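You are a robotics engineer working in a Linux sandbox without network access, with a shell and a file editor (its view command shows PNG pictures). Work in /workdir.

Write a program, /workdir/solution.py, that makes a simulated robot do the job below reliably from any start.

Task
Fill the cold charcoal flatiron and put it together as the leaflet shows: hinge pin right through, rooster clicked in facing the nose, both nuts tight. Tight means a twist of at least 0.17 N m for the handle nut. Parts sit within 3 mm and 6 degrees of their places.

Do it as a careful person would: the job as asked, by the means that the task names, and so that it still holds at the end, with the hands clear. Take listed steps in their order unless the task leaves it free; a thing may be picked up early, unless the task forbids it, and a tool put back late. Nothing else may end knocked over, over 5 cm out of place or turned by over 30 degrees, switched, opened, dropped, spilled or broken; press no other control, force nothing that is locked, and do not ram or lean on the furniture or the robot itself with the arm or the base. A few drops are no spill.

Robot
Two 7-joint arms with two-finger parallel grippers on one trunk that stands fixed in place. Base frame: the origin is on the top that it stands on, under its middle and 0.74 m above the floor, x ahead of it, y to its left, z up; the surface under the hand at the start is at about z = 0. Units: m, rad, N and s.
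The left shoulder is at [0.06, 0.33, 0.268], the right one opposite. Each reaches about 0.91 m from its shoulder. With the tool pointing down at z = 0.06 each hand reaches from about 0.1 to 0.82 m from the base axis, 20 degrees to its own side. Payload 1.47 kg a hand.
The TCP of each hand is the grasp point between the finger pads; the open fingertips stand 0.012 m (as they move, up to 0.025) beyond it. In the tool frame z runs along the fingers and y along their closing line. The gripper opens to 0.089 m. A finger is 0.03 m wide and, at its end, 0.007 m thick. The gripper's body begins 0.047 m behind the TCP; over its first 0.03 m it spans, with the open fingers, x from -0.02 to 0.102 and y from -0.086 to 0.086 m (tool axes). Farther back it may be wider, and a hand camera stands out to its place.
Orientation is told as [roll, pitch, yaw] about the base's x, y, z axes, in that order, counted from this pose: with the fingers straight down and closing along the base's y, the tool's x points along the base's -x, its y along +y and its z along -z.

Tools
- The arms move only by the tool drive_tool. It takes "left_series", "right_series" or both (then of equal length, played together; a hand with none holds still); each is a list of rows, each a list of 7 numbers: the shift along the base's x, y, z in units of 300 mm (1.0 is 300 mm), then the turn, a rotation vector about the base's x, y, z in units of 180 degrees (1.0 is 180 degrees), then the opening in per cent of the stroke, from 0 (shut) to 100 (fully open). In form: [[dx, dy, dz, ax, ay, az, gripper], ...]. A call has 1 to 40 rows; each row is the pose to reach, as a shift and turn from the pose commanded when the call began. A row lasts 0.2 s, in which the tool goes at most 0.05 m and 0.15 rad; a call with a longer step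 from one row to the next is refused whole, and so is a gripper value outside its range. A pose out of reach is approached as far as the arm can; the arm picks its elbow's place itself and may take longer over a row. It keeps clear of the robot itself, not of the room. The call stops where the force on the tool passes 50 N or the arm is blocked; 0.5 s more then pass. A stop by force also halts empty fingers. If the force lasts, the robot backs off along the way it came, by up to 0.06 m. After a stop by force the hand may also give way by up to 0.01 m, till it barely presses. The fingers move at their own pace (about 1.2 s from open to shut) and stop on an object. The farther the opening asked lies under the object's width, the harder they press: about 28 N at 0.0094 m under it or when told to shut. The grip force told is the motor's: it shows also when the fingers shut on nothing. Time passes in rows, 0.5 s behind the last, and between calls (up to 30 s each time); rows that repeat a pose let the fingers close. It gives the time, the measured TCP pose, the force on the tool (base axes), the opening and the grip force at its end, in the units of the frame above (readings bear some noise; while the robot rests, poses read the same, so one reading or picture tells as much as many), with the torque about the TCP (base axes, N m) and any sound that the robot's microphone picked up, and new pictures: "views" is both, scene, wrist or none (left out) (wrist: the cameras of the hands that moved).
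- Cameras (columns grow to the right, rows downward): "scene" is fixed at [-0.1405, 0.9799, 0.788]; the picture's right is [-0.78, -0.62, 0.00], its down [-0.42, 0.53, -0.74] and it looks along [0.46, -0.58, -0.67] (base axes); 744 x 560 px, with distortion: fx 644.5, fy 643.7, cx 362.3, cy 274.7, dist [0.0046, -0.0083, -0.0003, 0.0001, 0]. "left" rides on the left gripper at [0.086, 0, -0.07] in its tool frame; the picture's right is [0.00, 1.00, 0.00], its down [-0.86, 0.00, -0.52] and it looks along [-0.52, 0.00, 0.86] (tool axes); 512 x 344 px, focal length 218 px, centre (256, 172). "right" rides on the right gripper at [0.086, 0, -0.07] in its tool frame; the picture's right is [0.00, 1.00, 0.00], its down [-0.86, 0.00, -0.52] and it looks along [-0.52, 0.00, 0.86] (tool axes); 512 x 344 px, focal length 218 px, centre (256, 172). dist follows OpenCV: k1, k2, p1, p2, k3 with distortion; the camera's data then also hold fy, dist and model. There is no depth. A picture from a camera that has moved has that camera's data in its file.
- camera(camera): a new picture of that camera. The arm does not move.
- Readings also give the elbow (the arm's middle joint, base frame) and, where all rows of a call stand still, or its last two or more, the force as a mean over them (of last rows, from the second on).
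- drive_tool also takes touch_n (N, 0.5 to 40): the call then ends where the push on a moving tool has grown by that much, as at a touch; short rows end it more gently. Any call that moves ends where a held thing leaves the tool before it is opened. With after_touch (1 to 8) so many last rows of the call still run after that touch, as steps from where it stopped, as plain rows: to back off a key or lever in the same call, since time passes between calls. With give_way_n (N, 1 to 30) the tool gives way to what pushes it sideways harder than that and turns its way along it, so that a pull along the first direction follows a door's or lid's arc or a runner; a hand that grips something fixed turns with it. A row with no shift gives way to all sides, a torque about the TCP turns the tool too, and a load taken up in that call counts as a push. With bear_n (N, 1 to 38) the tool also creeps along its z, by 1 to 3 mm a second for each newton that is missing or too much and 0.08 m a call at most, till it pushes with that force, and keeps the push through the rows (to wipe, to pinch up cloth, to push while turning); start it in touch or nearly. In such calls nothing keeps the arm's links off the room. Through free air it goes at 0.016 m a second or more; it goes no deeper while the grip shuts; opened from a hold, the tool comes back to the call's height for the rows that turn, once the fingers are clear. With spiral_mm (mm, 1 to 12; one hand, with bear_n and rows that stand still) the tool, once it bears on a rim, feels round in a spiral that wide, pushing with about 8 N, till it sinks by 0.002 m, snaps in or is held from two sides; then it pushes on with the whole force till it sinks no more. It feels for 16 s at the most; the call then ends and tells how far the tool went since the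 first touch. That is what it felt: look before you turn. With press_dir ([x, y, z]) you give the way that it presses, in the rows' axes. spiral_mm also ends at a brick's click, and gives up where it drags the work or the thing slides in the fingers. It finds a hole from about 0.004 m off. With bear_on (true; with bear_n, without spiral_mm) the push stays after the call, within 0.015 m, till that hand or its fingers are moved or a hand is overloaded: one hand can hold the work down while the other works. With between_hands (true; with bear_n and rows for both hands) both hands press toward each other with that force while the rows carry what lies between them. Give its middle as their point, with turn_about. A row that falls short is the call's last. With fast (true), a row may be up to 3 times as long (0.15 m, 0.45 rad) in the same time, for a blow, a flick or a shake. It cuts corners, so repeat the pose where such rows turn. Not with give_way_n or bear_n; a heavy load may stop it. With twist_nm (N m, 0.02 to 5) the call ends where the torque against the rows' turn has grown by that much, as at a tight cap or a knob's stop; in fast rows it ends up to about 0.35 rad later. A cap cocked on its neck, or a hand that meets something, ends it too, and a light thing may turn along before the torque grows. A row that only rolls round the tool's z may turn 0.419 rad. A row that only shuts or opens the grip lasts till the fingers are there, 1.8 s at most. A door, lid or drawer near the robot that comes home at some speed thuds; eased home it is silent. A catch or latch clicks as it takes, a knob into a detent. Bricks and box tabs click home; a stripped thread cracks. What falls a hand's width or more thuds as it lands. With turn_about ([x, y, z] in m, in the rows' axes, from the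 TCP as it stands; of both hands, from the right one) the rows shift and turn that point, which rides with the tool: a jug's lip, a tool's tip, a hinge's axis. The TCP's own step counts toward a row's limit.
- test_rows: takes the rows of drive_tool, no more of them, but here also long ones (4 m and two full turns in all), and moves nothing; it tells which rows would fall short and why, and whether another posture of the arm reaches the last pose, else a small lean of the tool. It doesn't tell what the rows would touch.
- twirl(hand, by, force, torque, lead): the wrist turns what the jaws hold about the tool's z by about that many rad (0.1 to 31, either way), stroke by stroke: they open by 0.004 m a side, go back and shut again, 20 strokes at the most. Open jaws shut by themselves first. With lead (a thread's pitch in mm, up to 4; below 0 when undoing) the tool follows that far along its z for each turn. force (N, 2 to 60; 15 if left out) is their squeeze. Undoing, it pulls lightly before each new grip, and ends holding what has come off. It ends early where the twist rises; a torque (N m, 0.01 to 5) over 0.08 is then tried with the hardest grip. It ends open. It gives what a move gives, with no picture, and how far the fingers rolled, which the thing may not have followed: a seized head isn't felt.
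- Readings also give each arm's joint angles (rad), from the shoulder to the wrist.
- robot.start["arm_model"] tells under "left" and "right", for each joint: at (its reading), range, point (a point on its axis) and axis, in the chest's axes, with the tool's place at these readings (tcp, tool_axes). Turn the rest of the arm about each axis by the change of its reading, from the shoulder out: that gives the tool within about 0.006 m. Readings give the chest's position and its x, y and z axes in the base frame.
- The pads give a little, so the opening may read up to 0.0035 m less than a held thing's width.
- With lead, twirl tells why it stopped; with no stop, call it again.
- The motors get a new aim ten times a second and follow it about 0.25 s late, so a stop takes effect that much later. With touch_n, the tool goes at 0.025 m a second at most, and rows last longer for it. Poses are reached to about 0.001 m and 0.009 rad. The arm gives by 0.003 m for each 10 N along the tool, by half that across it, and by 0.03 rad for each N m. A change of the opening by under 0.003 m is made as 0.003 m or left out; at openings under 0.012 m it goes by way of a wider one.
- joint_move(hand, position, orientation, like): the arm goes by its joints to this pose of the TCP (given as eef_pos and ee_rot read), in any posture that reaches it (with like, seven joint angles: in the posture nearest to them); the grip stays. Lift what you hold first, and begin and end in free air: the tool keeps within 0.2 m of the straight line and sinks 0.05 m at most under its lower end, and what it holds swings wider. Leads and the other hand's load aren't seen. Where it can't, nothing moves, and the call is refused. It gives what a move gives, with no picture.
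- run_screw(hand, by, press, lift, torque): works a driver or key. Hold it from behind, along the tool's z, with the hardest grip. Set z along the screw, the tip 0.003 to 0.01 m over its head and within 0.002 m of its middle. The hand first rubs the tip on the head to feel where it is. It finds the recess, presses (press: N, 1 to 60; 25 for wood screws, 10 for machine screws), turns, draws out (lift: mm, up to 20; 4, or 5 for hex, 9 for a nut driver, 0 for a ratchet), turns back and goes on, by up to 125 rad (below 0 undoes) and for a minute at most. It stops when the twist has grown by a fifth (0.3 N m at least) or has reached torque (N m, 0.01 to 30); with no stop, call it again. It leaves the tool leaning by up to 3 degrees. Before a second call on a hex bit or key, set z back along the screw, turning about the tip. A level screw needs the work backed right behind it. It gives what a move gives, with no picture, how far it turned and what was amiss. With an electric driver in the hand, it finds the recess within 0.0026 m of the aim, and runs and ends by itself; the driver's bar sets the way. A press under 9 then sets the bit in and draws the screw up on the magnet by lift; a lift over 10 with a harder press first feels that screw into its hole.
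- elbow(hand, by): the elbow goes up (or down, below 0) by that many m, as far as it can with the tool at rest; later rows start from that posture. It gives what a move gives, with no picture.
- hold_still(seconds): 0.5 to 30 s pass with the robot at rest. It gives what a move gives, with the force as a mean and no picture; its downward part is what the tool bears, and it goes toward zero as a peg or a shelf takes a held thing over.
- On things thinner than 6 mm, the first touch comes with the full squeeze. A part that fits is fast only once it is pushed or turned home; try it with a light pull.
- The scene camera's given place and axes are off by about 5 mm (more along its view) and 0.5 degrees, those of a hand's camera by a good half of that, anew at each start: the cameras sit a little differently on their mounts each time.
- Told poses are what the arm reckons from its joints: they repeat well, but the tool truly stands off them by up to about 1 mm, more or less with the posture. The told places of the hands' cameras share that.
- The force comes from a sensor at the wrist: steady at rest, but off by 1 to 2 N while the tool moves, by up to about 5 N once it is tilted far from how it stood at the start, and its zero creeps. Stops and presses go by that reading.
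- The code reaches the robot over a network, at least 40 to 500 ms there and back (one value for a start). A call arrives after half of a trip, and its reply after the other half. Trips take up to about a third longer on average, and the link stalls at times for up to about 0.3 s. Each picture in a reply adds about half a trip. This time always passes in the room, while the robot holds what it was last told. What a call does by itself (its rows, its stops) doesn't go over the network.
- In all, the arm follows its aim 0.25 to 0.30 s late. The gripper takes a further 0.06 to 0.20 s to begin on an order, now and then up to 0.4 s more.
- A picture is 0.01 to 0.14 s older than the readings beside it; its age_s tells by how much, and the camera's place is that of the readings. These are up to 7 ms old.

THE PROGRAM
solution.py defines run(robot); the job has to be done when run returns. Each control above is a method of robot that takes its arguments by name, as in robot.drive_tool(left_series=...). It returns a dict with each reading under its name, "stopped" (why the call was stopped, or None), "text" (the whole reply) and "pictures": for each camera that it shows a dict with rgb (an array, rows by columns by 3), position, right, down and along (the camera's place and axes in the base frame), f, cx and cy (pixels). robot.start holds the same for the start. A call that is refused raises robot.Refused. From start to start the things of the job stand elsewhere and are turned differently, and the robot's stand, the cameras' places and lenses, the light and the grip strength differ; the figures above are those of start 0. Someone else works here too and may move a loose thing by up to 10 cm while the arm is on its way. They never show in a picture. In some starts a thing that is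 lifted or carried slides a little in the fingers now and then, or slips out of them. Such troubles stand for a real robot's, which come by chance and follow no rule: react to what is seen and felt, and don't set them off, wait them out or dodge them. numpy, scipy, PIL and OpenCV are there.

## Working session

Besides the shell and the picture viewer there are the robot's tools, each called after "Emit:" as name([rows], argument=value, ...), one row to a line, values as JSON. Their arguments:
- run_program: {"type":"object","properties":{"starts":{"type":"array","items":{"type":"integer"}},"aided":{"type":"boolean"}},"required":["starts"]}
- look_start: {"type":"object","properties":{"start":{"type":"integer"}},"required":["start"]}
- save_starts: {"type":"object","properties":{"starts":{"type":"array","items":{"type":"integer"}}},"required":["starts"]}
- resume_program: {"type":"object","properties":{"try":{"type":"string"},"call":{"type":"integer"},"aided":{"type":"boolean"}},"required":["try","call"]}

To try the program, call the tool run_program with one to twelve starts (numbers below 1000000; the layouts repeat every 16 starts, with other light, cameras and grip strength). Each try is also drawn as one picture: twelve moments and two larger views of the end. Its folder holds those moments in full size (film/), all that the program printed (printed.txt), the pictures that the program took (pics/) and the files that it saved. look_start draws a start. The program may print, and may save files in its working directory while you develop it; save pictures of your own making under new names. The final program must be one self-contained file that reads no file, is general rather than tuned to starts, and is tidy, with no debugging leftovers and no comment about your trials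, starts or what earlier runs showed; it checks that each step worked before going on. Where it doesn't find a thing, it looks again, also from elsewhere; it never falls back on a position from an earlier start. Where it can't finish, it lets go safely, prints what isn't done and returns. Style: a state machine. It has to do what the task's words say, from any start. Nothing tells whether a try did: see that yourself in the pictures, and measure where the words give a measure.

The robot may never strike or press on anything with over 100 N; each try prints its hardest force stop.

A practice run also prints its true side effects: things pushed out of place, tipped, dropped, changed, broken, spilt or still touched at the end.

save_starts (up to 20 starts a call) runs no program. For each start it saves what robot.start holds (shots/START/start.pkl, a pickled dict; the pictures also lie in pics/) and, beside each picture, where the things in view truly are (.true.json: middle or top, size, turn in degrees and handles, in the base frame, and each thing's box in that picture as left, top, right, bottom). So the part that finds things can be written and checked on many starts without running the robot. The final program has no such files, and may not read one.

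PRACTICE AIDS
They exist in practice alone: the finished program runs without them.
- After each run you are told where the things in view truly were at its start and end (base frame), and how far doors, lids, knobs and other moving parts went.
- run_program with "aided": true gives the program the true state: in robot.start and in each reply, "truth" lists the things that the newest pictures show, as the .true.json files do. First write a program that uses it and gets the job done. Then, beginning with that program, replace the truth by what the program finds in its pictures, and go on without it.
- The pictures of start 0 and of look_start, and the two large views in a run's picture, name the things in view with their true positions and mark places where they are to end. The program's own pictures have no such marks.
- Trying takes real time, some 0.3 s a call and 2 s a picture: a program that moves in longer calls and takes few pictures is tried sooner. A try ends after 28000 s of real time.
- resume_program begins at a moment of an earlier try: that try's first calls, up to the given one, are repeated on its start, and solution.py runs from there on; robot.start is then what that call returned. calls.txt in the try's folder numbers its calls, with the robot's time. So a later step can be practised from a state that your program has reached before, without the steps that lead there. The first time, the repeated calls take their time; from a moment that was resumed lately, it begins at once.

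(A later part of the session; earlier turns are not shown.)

Emit:
run_program(starts=[78,65,66,68,74,76,79,81,82,90,92,94], aided=true)

```text
start 78: the program ran to its end; ended at 1907 s after 1068 calls; force stops 0; side effects: none; picture: runs/054_start78/film.png
truly, at the start (base frame, m): fire grate middle [0.31, 0.434, 0.027], turned 0.0 degrees; charcoal briquette middle [0.343, 0.614, 0.021], turned -37.0 degrees; charcoal briquette middle [0.431, 0.651, 0.012], turned -114.0 degrees; charcoal briquette middle [0.166, 0.184, 0.012], turned 23.0 degrees; flatiron lid middle [0.243, 0.007, 0.061], turned -90.0 degrees; hinge pin middle [0.422, 0.095, 0.026], turned -90.0 degrees; heat shield middle [0.419, 0.187, 0.015], turned -145.0 degrees; wooden handle middle [0.372, -0.072, 0.02], turned 79.0 degrees; rooster latch middle [0.368, 0.514, 0.017], turned 28.0 degrees; handle nut middle [0.59, -0.048, 0.007], turned -86.0 degrees; handle nut middle [0.531, -0.094, 0.007], turned 25.0 degrees; charcoal flatiron leaflet middle [0.605, 0.222, 0.133], turned -90.0 degrees; flatiron body middle [0.292, 0.25, 0.05], turned -90.0 degrees; charcoal flatiron work board middle [0.342, 0.25, 0.017], turned -90.0 degrees
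truly, at the end (base frame, m): flatiron lid middle [0.292, 0.249, 0.118], turned -90.0 degrees; hinge pin middle [0.287, 0.154, 0.079], turned -91.0 degrees; heat shield middle [0.292, 0.243, 0.095], turned 90.0 degrees; wooden handle middle [0.292, 0.243, 0.146], turned -90.0 degrees; rooster latch middle [0.292, 0.332, 0.087], turned -89.0 degrees; handle nut middle [0.299, 0.303, 0.169], turned 142.0 degrees; folded orange pouch middle [0.16, 0.815, 0.009], turned -96.0 degrees; folded green pouch middle [0.26, 0.85, 0.009], turned -86.0 degrees
truly, parts that move: pink mailer right inner wall turns from 90 (shut) to 0 (open) degrees: 0 at the start, 0 to 0 on the way, 0 at the end; pink mailer right lid wing turns from 90 (shut) to 0 (open) degrees: 0 at the start, 0 to 0 on the way, 0 at the end; pink mailer right back ear turns from 90 (shut) to 0 (open) degrees: 0 at the start, 0 to 0 on the way, 0 at the end
not done: front nut, rear nut, hinge pin, rooster

start 65: the program ran to its end; ended at 1755 s after 881 calls; force stops 0; side effects: none; picture: runs/054_start65/film.png
truly, at the start (base frame, m): fire grate middle [0.125, 0.508, 0.023], turned 124.0 degrees; charcoal briquette middle [0.389, 0.717, 0.012], turned 87.0 degrees; charcoal briquette middle [0.424, 0.485, 0.021], turned 101.0 degrees; charcoal briquette middle [0.26, 0.508, 0.021], turned 0.0 degrees; flatiron lid middle [0.13, 0.038, 0.058], turned -99.0 degrees; hinge pin middle [0.372, 0.145, 0.026], turned -90.0 degrees; heat shield middle [0.376, 0.254, 0.015], turned 139.0 degrees; wooden handle middle [0.336, -0.076, 0.02], turned 96.0 degrees; rooster latch middle [0.401, 0.392, 0.017], turned 153.0 degrees; handle nut middle [0.54, 0.048, 0.007], turned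 58.0 degrees; handle nut middle [0.488, -0.024, 0.007], turned -156.0 degrees; charcoal flatiron leaflet middle [0.578, 0.321, 0.133], turned -89.0 degrees; flatiron body middle [0.242, 0.299, 0.05], turned -90.0 degrees; charcoal flatiron work board middle [0.292, 0.3, 0.017], turned -90.0 degrees
truly, at the end (base frame, m): flatiron lid middle [0.242, 0.299, 0.118], turned -90.0 degrees; hinge pin middle [0.237, 0.203, 0.079], turned -90.0 degrees; heat shield middle [0.243, 0.294, 0.095], turned 90.0 degrees; wooden handle middle [0.242, 0.293, 0.146], turned -90.0 degrees; rooster latch middle [0.242, 0.382, 0.087], turned -90.0 degrees; handle nut middle [0.242, 0.247, 0.164], turned 71.0 degrees; handle nut middle [0.242, 0.339, 0.164], turned -51.0 degrees; folded orange pouch middle [0.11, 0.865, 0.009], turned -96.0 degrees; folded green pouch middle [0.21, 0.9, 0.009], turned -86.0 degrees
truly, parts that move: pink mailer right inner wall turns from 90 (shut) to 0 (open) degrees: 0 at the start, 0 to 0 on the way, 0 at the end; pink mailer right back ear turns from 90 (shut) to 0 (open) degrees: 0 at the start, 0 to 0 on the way, 0 at the end
the iron is put together

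start 66: the program ran to its end; ended at 1189 s after 791 calls; force stops 0; side effects: none; picture: runs/054_start66/film.png
truly, at the start (base frame, m): fire grate middle [0.199, 0.522, 0.023], turned 36.0 degrees; charcoal briquette middle [0.389, 0.446, 0.021], turned -46.0 degrees; charcoal briquette middle [0.31, 0.577, 0.021], turned -176.0 degrees; charcoal briquette middle [0.208, 0.285, 0.021], turned -21.0 degrees; flatiron lid middle [0.218, 0.058, 0.061], turned 69.0 degrees; hinge pin middle [0.422, 0.145, 0.026], turned -90.0 degrees; heat shield middle [0.423, 0.218, 0.015], turned 179.0 degrees; wooden handle middle [0.377, 0.025, 0.02], turned -90.0 degrees; rooster latch middle [0.452, 0.516, 0.017], turned 151.0 degrees; handle nut middle [0.516, -0.003, 0.007], turned -73.0 degrees; handle nut middle [0.465, -0.026, 0.016], turned -95.0 degrees; flatiron body middle [0.292, 0.3, 0.05], turned -90.0 degrees; charcoal flatiron leaflet middle [0.618, 0.316, 0.133], turned -93.0 degrees; charcoal flatiron work board middle [0.342, 0.3, 0.017], turned -90.0 degrees
truly, at the end (base frame, m): flatiron lid middle [0.292, 0.3, 0.118], turned -89.0 degrees; hinge pin middle [0.287, 0.204, 0.079], turned -91.0 degrees; heat shield middle [0.423, 0.218, 0.015], turned 179.0 degrees; wooden handle middle [0.377, 0.025, 0.02], turned -90.0 degrees; rooster latch middle [0.417, 0.421, 0.043], turned 159.0 degrees; handle nut middle [0.516, -0.003, 0.007], turned -73.0 degrees; handle nut middle [0.465, -0.026, 0.016], turned -95.0 degrees; folded orange pouch middle [0.16, 0.865, 0.009], turned -96.0 degrees; folded green pouch middle [0.26, 0.9, 0.009], turned -86.0 degrees
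truly, parts that move: pink mailer right inner wall turns from 90 (shut) to 0 (open) degrees: 0 at the start, 0 to 0 on the way, 0 at the end
not done: rooster, heat shield, handle, front nut, rear nut, hinge pin

start 68: the program ran to its end; ended at 1728 s after 936 calls; force stops 0; side effects: none; picture: runs/054_start68/film.png
truly, at the start (base frame, m): fire grate middle [0.143, 0.581, 0.023], turned 23.0 degrees; charcoal briquette middle [0.286, 0.623, 0.021], turned 58.0 degrees; charcoal briquette middle [0.374, 0.517, 0.021], turned 11.0 degrees; charcoal briquette middle [0.469, 0.602, 0.012], turned -25.0 degrees; flatiron lid middle [0.196, 0.003, 0.061], turned 95.0 degrees; hinge pin middle [0.372, 0.145, 0.026], turned -90.0 degrees; heat shield middle [0.372, 0.279, 0.015], turned 19.0 degrees; wooden handle middle [0.34, 0.006, 0.02], turned -54.0 degrees; rooster latch middle [0.165, 0.232, 0.017], turned 92.0 degrees; handle nut middle [0.423, 0.078, 0.016], turned 64.0 degrees; handle nut middle [0.523, 0.009, 0.007], turned -106.0 degrees; charcoal flatiron leaflet middle [0.565, 0.3, 0.133], turned -90.0 degrees; flatiron body middle [0.242, 0.299, 0.05], turned -90.0 degrees; charcoal flatiron work board middle [0.292, 0.3, 0.017], turned -90.0 degrees
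truly, at the end (base frame, m): flatiron lid middle [0.243, 0.3, 0.118], turned -91.0 degrees; hinge pin middle [0.237, 0.204, 0.079], turned -91.0 degrees; heat shield middle [0.243, 0.293, 0.095], turned 89.0 degrees; wooden handle middle [0.243, 0.294, 0.146], turned -91.0 degrees; rooster latch middle [0.243, 0.382, 0.087], turned -89.0 degrees; handle nut middle [0.242, 0.248, 0.164], turned -115.0 degrees; handle nut middle [0.243, 0.34, 0.164], turned 179.0 degrees
truly, parts that move: pink mailer right inner wall turns from 90 (shut) to 0 (open) degrees: 0 at the start, 0 to 0 on the way, 0 at the end
the iron is put together

start 74: the program ran to its end; ended at 2102 s after 1009 calls; force stops 0; side effects: none; picture: runs/054_start74/film.png
truly, at the start (base frame, m): fire grate middle [0.158, 0.59, 0.025], turned 79.0 degrees; charcoal briquette middle [0.257, 0.582, 0.021], turned 154.0 degrees; charcoal briquette middle [0.397, 0.399, 0.021], turned 156.0 degrees; charcoal briquette middle [0.098, 0.428, 0.012], turned -47.0 degrees; flatiron lid middle [0.182, 0.034, 0.061], turned -135.0 degrees; hinge pin middle [0.372, 0.145, 0.026], turned -90.0 degrees; heat shield middle [0.393, 0.255, 0.015], turned -74.0 degrees; wooden handle middle [0.327, 0.025, 0.02], turned -90.0 degrees; rooster latch middle [0.364, 0.496, 0.017], turned -35.0 degrees; handle nut middle [0.44, 0.094, 0.011], turned 146.0 degrees; handle nut middle [0.499, -0.047, 0.007], turned 168.0 degrees; charcoal flatiron leaflet middle [0.573, 0.308, 0.133], turned -90.0 degrees; flatiron body middle [0.242, 0.3, 0.05], turned -90.0 degrees; charcoal flatiron work board middle [0.292, 0.3, 0.017], turned -90.0 degrees
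truly, at the end (base frame, m): flatiron lid middle [0.243, 0.301, 0.118], turned -90.0 degrees; heat shield middle [0.243, 0.295, 0.095], turned -90.0 degrees; wooden handle middle [0.243, 0.295, 0.146], turned 90.0 degrees; rooster latch middle [0.243, 0.383, 0.087], turned -90.0 degrees; handle nut middle [0.242, 0.249, 0.164], turned 114.0 degrees; handle nut middle [0.243, 0.341, 0.164], turned 77.0 degrees; folded green pouch middle [0.21, 0.9, 0.009], turned -86.0 degrees
truly, parts that move: pink mailer right inner wall turns from 90 (shut) to 0 (open) degrees: 0 at the start, 0 to 0 on the way, 0 at the end
the iron is put together

start 76: the program ran to its end; ended at 1759 s after 948 calls; force stops 0; side effects: none; picture: runs/054_start76/film.png
truly, at the start (base frame, m): fire grate middle [0.222, 0.534, 0.027], turned -90.0 degrees; charcoal briquette middle [0.343, 0.521, 0.021], turned -13.0 degrees; charcoal briquette middle [0.135, 0.51, 0.018], turned -94.0 degrees; charcoal briquette middle [0.056, 0.422, 0.012], turned -2.0 degrees; flatiron lid middle [0.19, 0.006, 0.061], turned -4.0 degrees; hinge pin middle [0.372, 0.145, 0.026], turned -90.0 degrees; heat shield middle [0.357, 0.24, 0.015], turned -108.0 degrees; wooden handle middle [0.374, 0.041, 0.02], turned 51.0 degrees; rooster latch middle [0.317, 0.686, 0.011], turned -5.0 degrees; handle nut middle [0.53, 0.031, 0.007], turned 149.0 degrees; handle nut middle [0.454, -0.106, 0.007], turned -137.0 degrees; folded orange pouch middle [0.11, 0.865, 0.009], turned -96.0 degrees; coiled strap middle [0.011, 0.881, 0.009], turned 90.0 degrees; charcoal flatiron leaflet middle [0.559, 0.351, 0.133], turned -90.0 degrees; folded green pouch middle [0.21, 0.9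, 0.009], turned -86.0 degrees; charcoal flatiron work board middle [0.292, 0.3, 0.017], turned -90.0 degrees
truly, at the end (base frame, m): flatiron lid middle [0.243, 0.3, 0.118], turned -91.0 degrees; hinge pin middle [0.237, 0.204, 0.079], turned -91.0 degrees; heat shield middle [0.243, 0.294, 0.095], turned -91.0 degrees; wooden handle middle [0.243, 0.293, 0.146], turned 89.0 degrees; rooster latch middle [0.243, 0.382, 0.087], turned -89.0 degrees; handle nut middle [0.243, 0.34, 0.164], turned -93.0 degrees; handle nut middle [0.242, 0.248, 0.164], turned -137.0 degrees; folded orange pouch middle [0.11, 0.865, 0.009], turned -96.0 degrees
truly, parts that move: pink mailer right inner wall turns from 90 (shut) to 0 (open) degrees: 0 at the start, 0 to 0 on the way, 0 at the end; pink mailer right lid wing turns from 90 (shut) to 0 (open) degrees: 0 at the start, 0 to 0 on the way, 0 at the end; pink mailer right back ear turns from 90 (shut) to 0 (open) degrees: 0 at the start, 0 to 0 on the way, 0 at the end
the iron is put together

start 79: the program ran to its end; ended at 1938 s after 933 calls; force stops 0; side effects: none; picture: runs/054_start79/film.png
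truly, at the start (base frame, m): fire grate middle [0.317, 0.222, 0.027], turned 2.0 degrees; charcoal briquette middle [0.187, 0.295, 0.018], turned -104.0 degrees; charcoal briquette middle [0.463, 0.275, 0.021], turned 67.0 degrees; charcoal briquette middle [0.458, 0.2, 0.021], turned -11.0 degrees; flatiron lid middle [0.151, -0.068, 0.052], turned -86.0 degrees; hinge pin middle [0.422, -0.105, 0.026], turned -90.0 degrees; heat shield middle [0.427, 0.05, 0.015], turned -90.0 degrees; wooden handle middle [0.595, -0.291, 0.011], turned -16.0 degrees; rooster latch middle [0.393, 0.453, 0.008], turned -94.0 degrees; handle nut middle [0.457, -0.149, 0.016], turned 26.0 degrees; handle nut middle [0.491, -0.226, 0.011], turned 41.0 degrees; flatiron body middle [0.292, 0.05, 0.05], turned -90.0 degrees; charcoal flatiron work board middle [0.342, 0.05, 0.017], turned -90.0 degrees; charcoal flatiron leaflet middle [0.626, 0.041, 0.133], turned -89.0 degrees; folded green pouch middle [0.26, 0.65, 0.009], turned -86.0 degrees; folded orange pouch middle [0.16, 0.615, 0.009], turned -96.0 degrees
truly, at the end (base frame, m): flatiron lid middle [0.292, 0.049, 0.118], turned -90.0 degrees; hinge pin middle [0.287, -0.047, 0.079], turned -90.0 degrees; heat shield middle [0.292, 0.043, 0.095], turned 90.0 degrees; wooden handle middle [0.292, 0.044, 0.146], turned 90.0 degrees; rooster latch middle [0.293, 0.132, 0.087], turned -90.0 degrees; handle nut middle [0.292, 0.089, 0.164], turned -122.0 degrees; handle nut middle [0.292, -0.003, 0.164], turned 146.0 degrees; folded orange pouch middle [0.16, 0.615, 0.009], turned -96.0 degrees; coiled strap middle [0.06, 0.631, 0.009], turned 90.0 degrees; folded green pouch middle [0.26, 0.65, 0.009], turned -86.0 degrees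; pink mailer right inner wall middle [0.11, 0.756, 0.002], turned to 0.0 degrees (shut 90.0, open 0.0); pink mailer right outer wall middle [0.11, 0.824, 0.002], turned to -0.0 degrees (shut 90.0, open 0.0); pink mailer right lid wing middle [0.283, 0.843, 0.002], turned to 0.0 degrees (shut 90.0, open 0.0)
truly, parts that move: pink mailer right inner wall turns from 90 (shut) to 0 (open) degrees: 0 at the start, 0 to 0 on the way, 0 at the end; pink mailer right wall top turns from 90 (shut) to 0 (open) degrees: 0 at the start, 0 to 0 on the way, 0 at the end; pink mailer right lid wing turns from 90 (shut) to 0 (open) degrees: 0 at the start, 0 to 0 on the way, 0 at the end; pink mailer right outer wall turns from 90 (shut) to 0 (open) degrees: -0 at the start, -0 to -0 on the way, -0 at the end
the iron is put together

start 81: the program ran to its end; ended at 483 s after 318 calls; force stops 0; side effects: none; picture: runs/054_start81/film.png
truly, at the start (base frame, m): fire grate middle [0.125, 0.508, 0.023], turned 124.0 degrees; charcoal briquette middle [0.389, 0.717, 0.012], turned 87.0 degrees; charcoal briquette middle [0.424, 0.485, 0.021], turned 101.0 degrees; charcoal briquette middle [0.26, 0.508, 0.021], turned 0.0 degrees; flatiron lid middle [0.13, 0.038, 0.058], turned -99.0 degrees; hinge pin middle [0.372, 0.145, 0.026], turned -90.0 degrees; heat shield middle [0.376, 0.254, 0.015], turned 139.0 degrees; wooden handle middle [0.336, -0.076, 0.02], turned 96.0 degrees; rooster latch middle [0.401, 0.392, 0.017], turned 153.0 degrees; handle nut middle [0.54, 0.048, 0.007], turned 58.0 degrees; handle nut middle [0.488, -0.024, 0.007], turned -156.0 degrees; flatiron body middle [0.242, 0.299, 0.05], turned -90.0 degrees; charcoal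 flatiron work board middle [0.292, 0.3, 0.017], turned -90.0 degrees; charcoal flatiron leaflet middle [0.578, 0.321, 0.133], turned -89.0 degrees
truly, at the end (base frame, m): fire grate middle [0.252, 0.565, 0.04], turned 130.0 degrees; charcoal briquette middle [0.389, 0.717, 0.012], turned 87.0 degrees; charcoal briquette middle [0.424, 0.485, 0.021], turned 101.0 degrees; charcoal briquette middle [0.26, 0.508, 0.021], turned -1.0 degrees; flatiron lid middle [0.13, 0.038, 0.058], turned -99.0 degrees; heat shield middle [0.376, 0.254, 0.015], turned 139.0 degrees; wooden handle middle [0.336, -0.077, 0.02], turned 96.0 degrees; rooster latch middle [0.401, 0.392, 0.017], turned 153.0 degrees; handle nut middle [0.54, 0.048, 0.007], turned 58.0 degrees; handle nut middle [0.488, -0.024, 0.007], turned -156.0 degrees
truly, parts that move: pink mailer right inner wall turns from 90 (shut) to 0 (open) degrees: 0 at the start, 0 to 0 on the way, 0 at the end
not done: grate, front briquette, middle briquette, rear briquette, lid, hinge pin, rooster, heat shield, handle, front nut, rear nut

start 82: the program ran to its end; ended at 1921 s after 832 calls; force stops 0; side effects: none; picture: runs/054_start82/film.png
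truly, at the start (base frame, m): fire grate middle [0.199, 0.522, 0.023], turned 36.0 degrees; charcoal briquette middle [0.389, 0.446, 0.021], turned -46.0 degrees; charcoal briquette middle [0.31, 0.577, 0.021], turned -176.0 degrees; charcoal briquette middle [0.208, 0.285, 0.021], turned -21.0 degrees; flatiron lid middle [0.218, 0.058, 0.061], turned 69.0 degrees; hinge pin middle [0.422, 0.145, 0.026], turned -90.0 degrees; heat shield middle [0.423, 0.218, 0.015], turned 179.0 degrees; wooden handle middle [0.377, 0.025, 0.02], turned -90.0 degrees; rooster latch middle [0.452, 0.516, 0.017], turned 151.0 degrees; handle nut middle [0.516, -0.004, 0.007], turned -73.0 degrees; handle nut middle [0.465, -0.026, 0.016], turned -95.0 degrees; charcoal flatiron leaflet middle [0.618, 0.316, 0.133], turned -93.0 degrees; flatiron body middle [0.292, 0.299, 0.05], turned -90.0 degrees; charcoal flatiron work board middle [0.342, 0.3, 0.017], turned -90.0 degrees
truly, at the end (base frame, m): flatiron lid middle [0.293, 0.299, 0.118], turned -91.0 degrees; hinge pin middle [0.287, 0.204, 0.079], turned -90.0 degrees; heat shield middle [0.292, 0.294, 0.095], turned 89.0 degrees; wooden handle middle [0.292, 0.294, 0.146], turned 89.0 degrees; rooster latch middle [0.293, 0.382, 0.087], turned -90.0 degrees; handle nut middle [0.292, 0.247, 0.164], turned 97.0 degrees; handle nut middle [0.293, 0.339, 0.164], turned 119.0 degrees
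truly, parts that move: pink mailer right inner wall turns from 90 (shut) to 0 (open) degrees: 0 at the start, 0 to 0 on the way, 0 at the end
the iron is put together

start 90: the program ran to its end; ended at 2944 s after 1244 calls; force stops 0; side effects: none; picture: runs/054_start90/film.png
truly, at the start (base frame, m): fire grate middle [0.158, 0.59, 0.025], turned 79.0 degrees; charcoal briquette middle [0.257, 0.582, 0.021], turned 154.0 degrees; charcoal briquette middle [0.397, 0.399, 0.021], turned 156.0 degrees; charcoal briquette middle [0.098, 0.428, 0.012], turned -47.0 degrees; flatiron lid middle [0.182, 0.034, 0.061], turned -135.0 degrees; hinge pin middle [0.372, 0.145, 0.026], turned -90.0 degrees; heat shield middle [0.393, 0.255, 0.015], turned -74.0 degrees; wooden handle middle [0.327, 0.025, 0.02], turned -90.0 degrees; rooster latch middle [0.364, 0.496, 0.017], turned -35.0 degrees; handle nut middle [0.44, 0.094, 0.011], turned 146.0 degrees; handle nut middle [0.499, -0.047, 0.007], turned 168.0 degrees; folded orange pouch middle [0.11, 0.865, 0.009], turned -96.0 degrees; coiled strap middle [0.01, 0.881, 0.009], turned 90.0 degrees; charcoal flatiron leaflet middle [0.573, 0.308, 0.133], turned -90.0 degrees; folded green pouch middle [0.21, 0.9, 0.009], turned -86.0 degrees; pink mailer right inner wall middle [0.06, 1.006, 0.002], turned to 0.0 degrees (shut 90.0, open 0.0)
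truly, at the end (base frame, m): flatiron lid middle [0.229, 0.282, 0.118], turned -84.0 degrees; hinge pin middle [0.224, 0.185, 0.079], turned -171.0 degrees; heat shield middle [0.23, 0.275, 0.095], turned 96.0 degrees; wooden handle middle [0.229, 0.276, 0.146], turned 95.0 degrees; rooster latch middle [0.221, 0.364, 0.087], turned -84.0 degrees; handle nut middle [0.234, 0.23, 0.164], turned -119.0 degrees; handle nut middle [0.225, 0.321, 0.164], turned 1.0 degrees; folded orange pouch middle [0.11, 0.865, 0.009], turned -96.0 degrees; folded green pouch middle [0.21, 0.9, 0.009], turned -86.0 degrees; coiled strap middle [0.01, 0.881, 0.009], turned 90.0 degrees
truly, parts that move: pink mailer right inner wall turns from 90 (shut) to 0 (open) degrees: 0 at the start, 0 to 0 on the way, 0 at the end
not done: hinge pin, rooster

start 92: the program ran to its end; ended at 2245 s after 996 calls; force stops 0; side effects: none; picture: runs/054_start92/film.png
truly, at the start (base frame, m): fire grate middle [0.222, 0.534, 0.027], turned -90.0 degrees; charcoal briquette middle [0.343, 0.521, 0.021], turned -13.0 degrees; charcoal briquette middle [0.135, 0.51, 0.018], turned -94.0 degrees; charcoal briquette middle [0.056, 0.422, 0.012], turned -2.0 degrees; flatiron lid middle [0.19, 0.006, 0.061], turned -4.0 degrees; hinge pin middle [0.372, 0.145, 0.026], turned -90.0 degrees; heat shield middle [0.357, 0.24, 0.015], turned -108.0 degrees; wooden handle middle [0.374, 0.041, 0.02], turned 51.0 degrees; rooster latch middle [0.316, 0.686, 0.011], turned -5.0 degrees; handle nut middle [0.53, 0.031, 0.007], turned 149.0 degrees; handle nut middle [0.454, -0.106, 0.007], turned -137.0 degrees; folded orange pouch middle [0.11, 0.865, 0.009], turned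 -96.0 degrees; coiled strap middle [0.01, 0.881, 0.009], turned 90.0 degrees; charcoal flatiron leaflet middle [0.559, 0.351, 0.133], turned -90.0 degrees; folded green pouch middle [0.21, 0.9, 0.009], turned -86.0 degrees; charcoal flatiron work board middle [0.292, 0.3, 0.017], turned -90.0 degrees
truly, at the end (base frame, m): flatiron lid middle [0.242, 0.3, 0.118], turned -90.0 degrees; heat shield middle [0.243, 0.293, 0.095], turned 90.0 degrees; wooden handle middle [0.242, 0.293, 0.146], turned -90.0 degrees; rooster latch middle [0.243, 0.382, 0.087], turned -90.0 degrees; handle nut middle [0.242, 0.248, 0.164], turned -170.0 degrees; handle nut middle [0.242, 0.34, 0.164], turned -161.0 degrees; folded orange pouch middle [0.11, 0.865, 0.009], turned -96.0 degrees; folded green pouch middle [0.21, 0.9, 0.009], turned -86.0 degrees; coiled strap middle [0.01, 0.881, 0.009], turned 90.0 degrees
truly, parts that move: pink mailer right inner wall turns from 90 (shut) to 0 (open) degrees: 0 at the start, 0 to 0 on the way, 0 at the end
the iron is put together

start 94: the program ran to its end; ended at 1837 s after 970 calls; force stops 0; side effects: none; picture: runs/054_start94/film.png
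truly, at the start (base frame, m): fire grate middle [0.31, 0.434, 0.027], turned 0.0 degrees; charcoal briquette middle [0.343, 0.614, 0.021], turned -37.0 degrees; charcoal briquette middle [0.432, 0.651, 0.012], turned -114.0 degrees; charcoal briquette middle [0.166, 0.184, 0.012], turned 23.0 degrees; flatiron lid middle [0.243, 0.007, 0.061], turned -90.0 degrees; hinge pin middle [0.422, 0.095, 0.026], turned -90.0 degrees; heat shield middle [0.419, 0.187, 0.015], turned -145.0 degrees; wooden handle middle [0.372, -0.072, 0.02], turned 79.0 degrees; rooster latch middle [0.369, 0.514, 0.017], turned 28.0 degrees; handle nut middle [0.59, -0.048, 0.007], turned -86.0 degrees; handle nut middle [0.531, -0.094, 0.007], turned 25.0 degrees; charcoal flatiron leaflet middle [0.605, 0.222, 0.133], turned -90.0 degrees; charcoal flatiron work board middle [0.342, 0.25, 0.017], turned -90.0 degrees; flatiron body middle [0.292, 0.249, 0.05], turned -90.0 degrees
truly, at the end (base frame, m): flatiron lid middle [0.292, 0.25, 0.118], turned -91.0 degrees; hinge pin middle [0.287, 0.154, 0.079], turned -91.0 degrees; heat shield middle [0.292, 0.244, 0.095], turned 89.0 degrees; wooden handle middle [0.293, 0.244, 0.146], turned 90.0 degrees; rooster latch middle [0.293, 0.332, 0.087], turned -90.0 degrees; handle nut middle [0.292, 0.198, 0.164], turned 146.0 degrees; handle nut middle [0.293, 0.29, 0.164], turned 15.0 degrees
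truly, parts that move: pink mailer right inner wall turns from 90 (shut) to 0 (open) degrees: 0 at the start, 0 to 0 on the way, 0 at the end; pink mailer right lid wing turns from 90 (shut) to 0 (open) degrees: 0 at the start, 0 to 0 on the way, 0 at the end
the iron is put together
```

```bash
cd /workdir; dev/S 054 8; dev/E 054 1.8
```

```text
== 054_start65 0 drags, in: grat4 hing6 roos6 
== 054_start66 0 drags, in: grat4 
444 see_load the rooster does not sit in the fingers as it should [0.27, 0.3]
528 drive_tool stopped in row 9 (left hand): the held thing left the tool
529 travel the rooster has left the fingers [0.5, 0.5]
610 find no loose rooster is to be seen [0.06, 0.13]
669 find no loose rooster is to be seen [0.13, 0.11]
728 find no loose rooster is to be seen [0.13, 0.11]
787 find no loose rooster is to be seen [0.11, 0.04]
== 054_start68 1 drags, in: grat4 lid 10 hing6 rear11 
222 pick the briquette is not where it was [0.06, 0.12]
453 pick the fingers did not close on the rooster [0.48, 0.48]
== 054_start74 0 drags, in: grat4 
98 drive_tool stopped in row 5 (left hand): the held thing left the tool
99 travel the grate has left the fingers [0.65, 0.65]
115 drive_tool stopped in row 6 (left hand): the held thing left the tool
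116 lift the grate has left the fingers [0.74, 0.74]
419 drive_tool stopped in row 5 (left hand): the held thing left the tool
420 lift the hinge pin has left the fingers [0.47, 0.47]
675 pick the handle is not where it was [0.03, 0.03]
== 054_start76 0 drags, in: grat4 hand7 fron11 rear7 
661 drive_tool stopped in row 7 (left hand): the held thing left the tool
662 lift the handle has left the fingers [0.72, 0.72]
== 054_start78 0 drags, in: grat4 hing6 roos10 roos11 
634 drive_tool heard: thud; stopped in row 6 (left hand): the held thing left the tool
635 travel the nut has left the fingers [0.55, 0.55]
685 see_load the nut does not sit in the fingers as it should [0.27, 0.17]
713 drive_tool stopped in row 6 (left hand): the held thing left the tool
714 lift the nut has left the fingers [0.43, 0.43]
742 see_load the nut does not sit in the fingers as it should [0.24, 0.24]
772 see_load the nut does not sit in the fingers as it should [0.36, 0.19]
802 see_load the nut does not sit in the fingers as it should [0.33, 0.08]
== 054_start79 0 drags, in: grat4 roos7 
== 054_start81 0 drags, in: 
98 drive_tool stopped in row 15 (left hand): the held thing left the tool
99 travel the grate has left the fingers [0.74, 0.74]
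132 pick the grate is not where it was [0.24, 0.32]
151 pick the fingers met something on their way to the grate [0.52, 0.52]
169 pick the grate is not where it was [0.26, 0.28]
188 pick the fingers met something on their way to the grate [0.5, 0.49]
206 pick the grate is not where it was [0.26, 0.38]
225 pick the fingers met something on their way to the grate [0.47, 0.48]
== 054_start82 0 drags, in: grat4 hing6 roos6 fron7 
== 054_start90 0 drags, in: grat4 
864 see_load the hinge pin does not sit in the fingers as it should [0.15, 0.06]
882 see_guide the body is not where it was [0.12, 0.12]
916 see_guide the lid is not where it was [0.07, 0.08]
950 see_guide the lid is not where it was [0.19, 0.21]
984 see_guide the lid is not where it was [0.07, 0.14]
1027 see_guide the body is not where it was [0.22, 0.21]
1062 see_guide the lid is not where it was [0.08, 0.14]
1096 see_guide the lid is not where it was [0.11, 0.12]
== 054_start92 0 drags, in: grat4 roos11 hand7 
92 pick the grate is not where it was [0.17, 0.18]
487 drive_tool stopped in row 18 (left hand): the held thing left the tool
488 travel the rooster has left the fingers [0.56, 0.58]
== 054_start94 0 drags, in: grat4 roos54 roos10 
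946 pick the hinge pin is not where it was [0.04, 0.37]
start65 11 
start66 6 
start68 11 bri(2.0,0.2,0.0;1)
start74 11 pin(-2.0,-0.3,-0.5;0)
start76 11 gra(2.0,0.7,0.0;-1)
start78 9 bri(0.0,2.2,0.0;0)
start79 11 
start81 0 
start82 11 pin(-2.0,0.7,-0.5;0)
start90 11 bri(2.2,0.0,0.0;0) bri(1.6,-1.1,0.0;-1) pin(-11.1,-0.2,-0.5;3)
start92 11 
start94 11 
```

```bash
cd /workdir && cat dev/L; dev/L 054_start90 0 9999 | grep -E "FITTED hinge" | cut -c1-170;  dev/L 054_start90 838 920 | cut -c1-190 | head -50
```

```text
#!/bin/bash
# L run from_call to_call : log excerpt
awk -v a=$2 -v b=$3 '$1>=a && $1<=b' /workdir/runs/$1/log.txt | grep -v "RELEASE\|CHOOSE\|RECOVER\| LIFT \| CLEAR " | sed 's/^\([0-9]*\) [0-9]*s */\1 /; s/cpu [0-9]*//; s/drive_tool stopped in row [0-9]* (\(left\|right\) hand): //; s/  */ /g; s/\. /  /g; s/  */ /g; s/-0 /0 /g' | cut -c1-170
392 v78 FITTED hinge pin True [0.47, 0.47, 0.5] False [-0.7 -1 -0.1][0 0 -0.5] TRUE d=[0.4 0.1 1 ] yaw -0/-90 tilt 0/90
848 v139 FITTED hinge pin True [0.38, 0.4, 0.44] 0.46 [-2.1 -2.6 -6.3][-9 0.3 3 ] TRUE d=[-1.5 2 -5.3] yaw 3/-90 tilt 9/90
839 v137 guide [0.72, 0.73] [-0.2 0.1 0 ][0 0 1.] TRUE d=[ 0.9 1.4 -0.8] yaw -90/-90 tilt 0/0
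839 v137 FITTED rear nut True [0.47, 0.48, 0.48] False [-0.2 0.2 0 ][0 0 -0.] TRUE d=[ 1.1 0.6 -0.4] yaw -90/-124 tilt 0/0
839 FIND hinge pin 
848 v139 guide [0.46, 0.48] [0.9 0 0 ][ 0 0 -0.3] TRUE d=[ 0.5 -0.2 -0.5] yaw -90/-90 tilt 0/0
848 v139 FITTED hinge pin True [0.38, 0.4, 0.44] 0.46 [-2.1 -2.6 -6.3][-9 0.3 3 ] TRUE d=[-1.5 2 -5.3] yaw 3/-90 tilt 9/90
848 plan left hinge pin 1.6+1.8 open 37,37 lean 36 
848 PICK hinge pin 
854 v140 in_place True [0.52, 0.55] [2.6 0.3 0.1][0 0 0.] TRUE d=[ 1.1 2.3 -5.2] yaw 3/-90 tilt 9/90
856 shut to 0.0161
857 touch F [1.1, -1.3, -1.7] z 0.0972 w 0.0156
860 v141 load [0.42, 0.07, 0.02] [0 0.1 0.1][0 0.1 0 ] w 0.0156 TRUE d=[ 1.2 2.9 -4.5] yaw 3/-92 tilt 9/89
860 INSERT hinge pin 
864 TROUBLE see_load the hinge pin does not sit in the fingers as it should [0.15, 0.06]
864 PRINT insert: the hinge pin does not sit in the fingers as it should
865 LAY_DOWN hinge pin 
868 touch F [1.4, -2.7, -13.5] z 0.1307 w 0.0163
871 FIND hinge pin 
882 TROUBLE see_guide the body is not where it was [0.12, 0.12]
882 PRINT find: the body is not where it was
883 FIND hinge pin 
916 TROUBLE see_guide the lid is not where it was [0.07, 0.08]
916 PRINT find: the lid is not where it was
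918 FIND hinge pin 
```

```bash
cd /workdir && dev/L 054_start94 925 970 | cut -c1-160; echo; dev/L 054_start66 428 612 | grep -v "touch F\|guide" | cut -c1-160 | head -60; echo; for d in runs/03[47]* runs/05[34]*; do awk -v d=${d##*/} '/^[0-9]* [0-9]*s [A-Z_]* /&&!/TROUBLE|PRINT/{s=$3" "$4" "$5} /touch F/&&s~/LIFT/{print d,s,$1}' $d/log.txt; done
```

```text
931 v145 guide [0.61, 0.61] [0.5 0.2 0 ][ 0 0 -0.2] TRUE d=[0 0.4 -0.9] yaw -90/-91 tilt 0/0
931 v145 FITTED rear nut True [0.46, 0.47, 0.48] False [0 0.3 0 ][0 0 -0.] TRUE d=[-0.1 -0.5 -0.5] yaw -90/146 tilt 0/0
931 FIND hinge pin 
940 v147 guide [0.32, 0.32] [-0.1 0.2 0 ][ 0 0 0.] TRUE d=[ 0.5 1.8 -0.5] yaw -90/-90 tilt 0/0
940 v147 FITTED hinge pin True [0.37, 0.37, 0.38] 0.41 [-2 -0.9 -6.3][-0.6 -0.7 0.3] TRUE d=[ 0.1 2.8 -5.3] yaw -0/-91 tilt 1/90
940 plan left hinge pin 3.0+1.9 open 37,37 lean 54 
940 PICK hinge pin 
946 v148 in_place False [0.04, 0.37] [0 0 0.][0 0 0.] TRUE d=[ 0.1 2.8 -5.3] yaw -0/-91 tilt 1/90
946 TROUBLE pick the hinge pin is not where it was [0.04, 0.37]
946 PRINT pick: the hinge pin is not where it was
947 FIND hinge pin 
958 v150 guide [0.31, 0.31] [ 0.1 0 0 ][0 0 0.] TRUE d=[ 0.5 1.7 -0.5] yaw -90/-90 tilt 0/0
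958 v150 FITTED hinge pin True [0.47, 0.47, 0.47] False [ 0.6 -0.3 0 ][0 0 -0.2] TRUE d=[0.7 0.1 1 ] yaw -1/-91 tilt 0/90
958 FIND rooster 
968 v152 guide [0.39, 0.39] [-0.2 0 0 ][ 0 0 -0.4] TRUE d=[ 0.1 0.7 -0.9] yaw -91/-91 tilt 0/0
968 v152 FITTED rooster True [0.41, 0.41, 0.41] False [ 0.3 -0.4 0 ][ 0 0 0.4] TRUE d=[-0.3 0.6 -0.2] yaw -90/-90 tilt 0/0
968 FINISH 
970 PRINT the iron is put together

429 v88 in_place True [0.47, 0.48] [0 0 0.][0 0 0.] TRUE d=[-0.5 0.3 0.4] yaw -30/-29 tilt 0/0
429 v88 inspect rooster True 0.48 [417.5 420.3 43.4] TRUE d=[-0.5 0.3 0.4] yaw -30/-29 tilt 0/0
429 plan left rooster 0.0+0.1 open 30,30 lean 0 
429 PICK rooster 
435 v89 in_place True [0.52, 0.53] [0 0.1 0 ][0 0 0.6] TRUE d=[-0.5 0.3 0.4] yaw -30/-29 tilt 0/0
437 shut to 0.0079
440 v90 load [0.46, 0.53, 0.54] [ 0.6 0 -3.6][0 -4.7 0 ] w 0.0079 TRUE d=[-0.8 0.2 28.2] yaw -29/-29 tilt 5/0
440 INSERT rooster 
444 TROUBLE see_load the rooster does not sit in the fingers as it should [0.27, 0.3]
444 PRINT insert: the rooster does not sit in the fingers as it should
445 LAY_DOWN rooster 
451 FIND rooster 
462 v93 inspect rooster False 0.1 [421.3 410.8 38.2] TRUE d=[-78.7 -30.2 29.2] yaw -28/139 tilt 96/88
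482 v97 in_place True [0.52, 0.53] [0 0 -0.][ 0 0 -0.] TRUE d=[ 0.4 -0.2 1.1] yaw 139/139 tilt 86/88
482 v97 inspect rooster True 0.53 [500.4 440.8 10.1] TRUE d=[ 0.4 -0.2 1.1] yaw 139/139 tilt 86/88
482 plan left rooster in its block 2.1+1.5 open 46,58 lean 39 
482 PICK rooster 
488 v98 in_place True [0.53, 0.53] [-0.2 -0.1 0 ][ 0 0 0.2] TRUE d=[ 0.2 -0.4 1.1] yaw 139/139 tilt 86/88
490 shut to 0.0367
493 v99 load [0.51, 0.52, 0.53] [ 0.1 -0.1 0.1][ 0.4 -0.4 0.5] w 0.0367 TRUE d=[-0.2 -0.4 1 ] yaw 139/139 tilt 85/88
493 INSERT rooster 
497 v100 load [0.5, 0.49, 0.56] [ 1.4 2 -0.2][-2.5 0.3 3.2] w 0.0364 TRUE d=[1.5 2.2 0.8] yaw 150/148 tilt 4/4
500 v101 load [0.48, 0.52, 0.54] [-0.1 0 -0.1][0.2 0.3 0.2] w 0.036 TRUE d=[1.1 2.3 1 ] yaw 150/148 tilt 0/2
502 IN rooster in its block (0, 0, 27) calls 2 [-0.5 0.2 4.9][0.1 0.1 0 ] F [-0.3 0.3 -1 ]
504 FIND rooster 
515 v103 in_place True [0.51, 0.51] [0 0 0.][ 0 0 -0.] TRUE d=[ 0 0.3 -0.1] yaw 149/149 tilt 0/0
515 v103 inspect rooster True 0.52 [416 420.3 42.9] TRUE d=[ 0 0.3 -0.1] yaw 149/149 tilt 0/0
515 plan left rooster 0.0+0.1 open 30,30 lean 0 
515 PICK rooster 
521 v104 in_place True [0.51, 0.52] [ 0.3 0.1 0 ][0 0 -0.1] TRUE d=[ 0.3 0.4 -0.2] yaw 149/149 tilt 0/0
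523 shut to 0.0079
526 v105 load [0.5, 0.5, 0.5] [-0.6 0 0 ][0 -0.4 0 ] w 0.0079 TRUE d=[0.1 0.4 0.1] yaw 149/149 tilt 0/0
526 INSERT rooster 
528 the held thing left the tool; the commanded pose is now the measured one F [-0.1, 0.4, -0.7] z 0.1085 w 0.0
529 TROUBLE travel the rooster has left the fingers [0.5, 0.5]
529 PRINT insert: the rooster has left the fingers
529 FIND rooster 
540 v107 inspect rooster False 0.13 [405.1 423.8 39.7] TRUE d=[-11.9 2.8 -3.3] yaw 161/159 tilt 103/0
610 TROUBLE find no loose rooster is to be seen [0.06, 0.13]
610 PRINT find: no loose rooster is to be seen
612 FIND rooster 
```

```bash
cd /workdir && dev/L 054_start78 622 770 | grep -v "guide\|PRINT" | cut -c1-160 | head -44; echo; dev/L 054_start81 80 152 | grep -v "guide\|PRINT" | cut -c1-160 | head -30
```

```text
627 v119 in_place True [0.57, 0.57] [-0.2 -1.3 0 ][ 0 0 -0.] TRUE d=[-1.1 -0.7 0 ] yaw 5/25 tilt 0/0
629 shut to 0.0248
632 v120 load [0.55, 0.55, 0.55] [-0.2 0 0 ][0 0 0.] w 0.0248 TRUE d=[-1 -0.8 0 ] yaw 65/26 tilt 0/0
632 INSERT front nut 
634 drive_tool heard: thud; stopped in row 6 (left hand): the held thing left the tool; the commanded pose is now the measured one F [0.1, -0.3, 0.0] z 0.1401 w
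635 TROUBLE travel the nut has left the fingers [0.55, 0.55]
635 FIND front nut 
646 v122 inspect nut False 0.12 [531.8 -91.9 7 ] 
666 v126 in_place True [0.49, 0.49] [0 0 -0.][0 0 0.] 
666 v126 inspect nut True 0.49 [500.6 -87.4 6.9] 
666 plan left front nut 1.2+0.0 open 35,47 lean 0 
666 PICK front nut 
673 v127 in_place True [0.44, 0.44] [-2 -1.4 0 ][ 0 0 -0.] 
675 shut to 0.0248
678 v128 load [0.32, 0.31, 0.1] [0.8 0.1 0 ][0 0 0.] w 0.0248 TRUE d=[-3.2 -0.9 -0.4] yaw -179/84 tilt 0/180
678 INSERT front nut 
682 v129 load [0.3, 0.31, 0.19] [ 0.1 -0.1 0 ][0 0 -0.] w 0.0248 TRUE d=[-0.2 -3.6 -0.1] yaw -90/172 tilt 0/180
685 TROUBLE see_load the nut does not sit in the fingers as it should [0.27, 0.17]
686 LAY_DOWN front nut 
689 touch F [0.0, 0.0, 0.8] z 0.0278 w 0.0245
692 FIND front nut 
703 v132 in_place True [0.5, 0.5] [ 0 0 -0.][0 0 0.] TRUE d=[-0.7 0.7 -0.2] yaw -177/81 tilt 0/180
703 v132 inspect nut True 0.5 [503.3 -85.3 6.8] TRUE d=[-0.7 0.7 -0.2] yaw -177/81 tilt 0/180
703 plan left front nut 0.6+0.0 open 47,47 lean 0 
703 PICK front nut 
710 v133 in_place True [0.43, 0.43] [ 1.3 -1.3 0 ][ 0 0 -0.] TRUE d=[ 0.7 -0.6 -0.2] yaw -177/81 tilt 0/180
712 shut to 0.0245
713 the held thing left the tool; the commanded pose is now the measured one F [0.0, 0.1, -0.3] z 0.0578 w 0.0
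714 TROUBLE lift the nut has left the fingers [0.43, 0.43]
715 FIND front nut 
726 v135 in_place True [0.51, 0.52] [0 0 -0.][0 0 0.] TRUE d=[-0.4 0.5 -0.1] yaw 4/76 tilt 0/180
726 v135 inspect nut True 0.52 [504.6 -78.5 6.9] TRUE d=[-0.4 0.5 -0.1] yaw 4/76 tilt 0/180
726 plan left front nut 0.6+0.0 open 47,47 lean 0 
726 PICK front nut 
733 v136 in_place True [0.46, 0.45] [-1.3 -1.6 0 ][ 0 0 0.] TRUE d=[-1.7 -1.1 -0.1] yaw 5/76 tilt 0/180
735 shut to 0.0232
738 v137 load [0.33, 0.32, 0.08] [1.5 0 0 ][0 0 0.] w 0.0232 TRUE d=[-3.2 -0.8 -0.1] yaw -176/71 tilt 0/180
738 INSERT front nut 
742 TROUBLE see_load the nut does not sit in the fingers as it should [0.24, 0.24]
743 LAY_DOWN front nut 
746 touch F [0.1, -0.2, 0.2] z 0.0276 w 0.0232
749 FIND front nut 
760 v140 in_place True [0.51, 0.5] [0 0.1 0 ][ 0 0 -0.] TRUE d=[-0.9 0.9 -0.1] yaw -178/71 tilt 0/180
760 v140 inspect nut True 0.51 [508.1 -77.1 6.9] TRUE d=[-0.9 0.9 -0.1] yaw -178/71 tilt 0/180

85 v26 in_place True [0.77, 0.77] [0 0 0.][0 0 0.] TRUE d=[0.3 0.8 0.1] yaw 124/124 tilt 4/4
85 v26 inspect grate True 0.77 [125.3 508.8 23.1] TRUE d=[0.3 0.8 0.1] yaw 124/124 tilt 4/4
85 plan left None 0.4+0.3 open 26,26 lean 15 [333.2 579.7 9 ]
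85 PICK grate 
91 v27 in_place True [0.72, 0.72] [0.9 0.2 0.1][-0.1 0.2 -0.3] TRUE d=[1.3 1 0.1] yaw 123/124 tilt 4/4
93 shut to 0.004
96 v28 load [0.73, 0.74, 0.74] [-0.6 -0.3 0 ][ 0 -0.6 0 ] w 0.004 TRUE d=[ 0.9 0.9 -0.1] yaw 123/123 tilt 4/4
96 LAY_DOWN grate 
98 the held thing left the tool; the commanded pose is now the measured one F [0.0, 0.1, 0.0] z 0.108 w 0.0
99 TROUBLE travel the grate has left the fingers [0.74, 0.74]
99 FIND grate 
110 v30 inspect grate False 0.18 [284.7 572.5 86 ] TRUE d=[35.7 7.5 46 ] yaw 124/127 tilt 6/12
126 v34 in_place True [0.43, 0.43] [0 0 0.1][0 0 0.] TRUE d=[ 3.5 -1.4 -12.5] yaw 128/127 tilt 0/12
126 v34 inspect grate True 0.43 [252.5 563.6 27.5] TRUE d=[ 3.5 -1.4 -12.5] yaw 128/127 tilt 0/12
126 plan left grate 0.7+0.3 open 19,26 lean 15 
126 PICK grate 
132 v35 in_place False [0.24, 0.32] [0 0 0.][0 0 0.] TRUE d=[ 3.5 -1.4 -12.5] yaw 128/127 tilt 0/12
132 TROUBLE pick the grate is not where it was [0.24, 0.32]
133 FIND grate 
144 v37 in_place True [0.43, 0.43] [ 0 0 0.1][0 0 -0.] TRUE d=[ 2.8 -1.7 -12.8] yaw 127/127 tilt 0/12
144 v37 inspect grate True 0.43 [251.8 563.3 27.2] TRUE d=[ 2.8 -1.7 -12.8] yaw 127/127 tilt 0/12
144 plan left grate 0.7+0.6 open 14,26 lean 15 
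144 PICK grate 
150 v38 in_place True [0.52, 0.52] [-2 0.5 0 ][0 0 -0.8] TRUE d=[ 0.8 -1.2 -12.8] yaw 127/127 tilt 0/12
151 touch F [0.1, 0.2, -0.1] z 0.0835 w 0.014
151 TROUBLE pick the fingers met something on their way to the grate [0.52, 0.52]
152 FIND grate 
```

```bash
cd /workdir && sed -n '/def shield_shape/,/def board_shape/p; /def grate_shape/,/def briq/p' src/20_parts.py; cat src/40_kin.py | sed -n 6,200p;  python dev/w.py 054_start78 117 118 119 120 125 126 127 128 -z -n
```

```text
def grate_shape():
    s = Shape()
    s.prism(mirrored([-72, -50, -20, 15, 48, 72], [19.9, 30.1, 37, 39.9, 39.4, 36.6]), 6, 10, rims=(0.3, 1))
    s.block(mirrored([-58, 60], [18, 30]), 0, 6)
    for x in (-34.5, -0.5, 33.5, 67.5):
        s.prism(oblong(x - 2, x + 2, -28, 28), 10, 16, weight=0.2)
    s.prism(oblong(-2.5, 1.5, -12, 12), 16, 36, rims=(0, 1), weight=0.5)
    for x in (-50, -25, -11, 9, 23, 43, 57):
        s.opening(oblong(x - 1.7, x + 1.7, -21, 21), 10, weight=0.5)
    return s.done()


def briquette_shape():
def shield_shape():
    s = Shape()
    s.prism(oblong(-61, 61, -23, 23), 0, 2, rims=(0, 0.5))
    for y in (-25, 23):
        s.prism(oblong(-61, 61, y, y + 2), 0, 11, rims=(0.5, 0.7))
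    for x in (-46, 46):
        s.opening(circle(6.2, (x, 0)), 2, weight=2)
    return s.done()


def handle_shape():
    s = Shape(sheer=2)
    profile = [(4 - 4 * np.sin(a), 4 - 4 * np.cos(a)) for a in np.radians([0, 30, 60, 90])]
    s.rounded([ring(rounded_oblong(66 - inset, 14 - inset, 9 - inset), z)
               for inset, z in profile + [(inset, 22 - z) for inset, z in profile[::-1]]])
    for x in (-46, 46):
        s.opening(circle(3.7, (x, 0)), 20.5, weight=2)
    return s.done()


def nut_shape():
    s = Shape(1.5)
    s.prism(circle(12.2), 4, 14)
    s.prism(circle(8), 0, 4, rims=(0.5, 0))
    s.opening(circle(3.2), 14)
    return s.done()


def board_shape():

def turns(axis, angles):
    """One rotation matrix about the axis for each angle."""
    K = np.cross(np.eye(3), axis)
    angles = np.asarray(angles)[:, None, None]
    return np.eye(3) + np.sin(angles) * K + (1 - np.cos(angles)) * (K @ K)


def times(matrices, vectors):
    return (matrices @ np.asarray(vectors)[..., None])[..., 0]


def angle_about(axis, start, end):
    return np.arctan2(np.cross(start, end) @ axis,
                      (start * end).sum(-1) - (start @ axis) * (end @ axis))


def two_angles(outer, inner, start, end, branch):
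    """Turns about two crossed axes that bring start to end; NaN where there are none."""
    known = (end @ outer)[..., None] * outer + (start @ inner)[..., None] * inner
    rest = (end * end).sum(-1) - (known * known).sum(-1)
    side = branch * np.sqrt(np.where(rest >= 0, rest, np.nan))
    between = known + side[:, None] * np.cross(outer, inner)
    return angle_about(outer, between, end), angle_about(inner, start, between)


class Kinematics:
    """Forward and closed-form inverse kinematics from the robot's own arm model."""

    def __init__(self, reading, hand):
        model = reading["arm_model"][hand]
        chest = pose(reading["chest position"], np.array(reading["chest axes"]).T)
        self.rest = np.array(model["at"])
        self.low, self.high = np.array(model["range"]).T
        self.pivots = apply(chest, model["point"])
        self.axes = unit(model["axis"] @ chest[:3, :3].T)
        self.tool = chest @ pose(model["tcp"], np.array(model["tool_axes"]).T)
        self.shoulder = self.pivots[0]

    def links(self, postures):
        """For each posture the motions of the seven links, then the tool's pose."""
        postures = np.atleast_2d(postures)
        frames = [np.tile(np.eye(4), (len(postures), 1, 1))]
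        for axis, pivot, angles in zip(self.axes, self.pivots, (postures - self.rest).T):
            step = frames[0].copy()
            step[:, :3, :3] = turns(axis, angles)
            step[:, :3, 3] = pivot - step[:, :3, :3] @ pivot
            frames.append(frames[-1] @ step)
        return np.stack(frames[1:] + [frames[-1] @ self.tool], axis=1)

    def postures(self, tool):
        """The postures with elbow and wrist unflipped that reach a pose, sampled along the last joint."""
        a, wrist = self.axes, self.pivots[4]
        last, wrist_branch, shoulder_branch = (g.ravel() for g in np.meshgrid(
            np.linspace(self.low[6], self.high[6], 141) - self.rest[6], (1, -1), (1, -1)))
        whole = tool @ inverse(self.tool)
        R6 = whole[:3, :3] @ turns(a[6], -last)
        reach = apply(whole, self.pivots[6]) + times(R6, wrist - self.pivots[6]) - self.shoulder
        upper, fore = self.shoulder - self.pivots[3], wrist - self.pivots[3]
        cosine = (upper @ upper + fore @ fore - (reach ** 2).sum(1)) / (2 * norm(upper) * norm(fore))
        folded = angle_about(a[3], fore, upper)
        q4 = folded - np.sign(folded) * np.arccos(np.where(abs(cosine) < 1, cosine, np.nan))
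        seen = times(turns(a[3], -q4), upper) - fore
        q5, q6 = two_angles(a[4], a[5], times(R6.transpose(0, 2, 1), -reach), seen, wrist_branch)
        R3 = R6 @ (turns(a[3], q4) @ turns(a[4], q5) @ turns(a[5], q6)).transpose(0, 2, 1)
        q1, q2 = two_angles(a[0], a[1], a[2], times(R3, a[2]), shoulder_branch)
        remainder = (turns(a[0], q1) @ turns(a[1], q2)).transpose(0, 2, 1) @ R3
        q3 = angle_about(a[2], a[1], times(remainder, a[1]))
        middle = (self.low + self.high) / 2
        q = middle + wrap(np.c_[q1, q2, q3, q4, q5, q6, last] + self.rest - middle)
        return q[((q > self.low) & (q < self.high)).all(1) & (abs(q[:, 2:5]) < (1.7, FOLD_LIMIT, 1.7)).all(1)]

    def balls(self, postures):
        """Points along the elbow, forearm and wrist, for each posture."""
        links = self.links(postures)
        elbow, wrist, flange = (times(links[:, i, :3, :3], self.pivots[i]) + links[:, i, :3, 3] for i in (3, 4, 6))
        forearm, tool_axis = times(links[:, 3, :3, :3], self.axes[4]), links[:, 7, :3, 2]
        bend = wrist + forearm * ((elbow - wrist) * forearm).sum(1, keepdims=True)
        return np.stack([elbow, *np.linspace(bend, wrist, 5), flange - 0.097 * tool_axis,
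                         flange - 0.03 * tool_axis], axis=1)

    def strain(self, postures):
        """How awkward each posture is: elbow out, wrist twisted, joints near their ends.

        The elbow is best a little to the side to which it has to swing when the arm folds up."""
        margin = np.minimum(postures - self.low, self.high - postures)
        return (1.5 * (postures[:, 2] + 0.12) ** 2 + 0.4 * postures[:, 4] ** 2
                + np.maximum(0, 1 - margin / 0.25) ** 2 @ (4, 4, 4, 0.7, 4, 4, 5))
```

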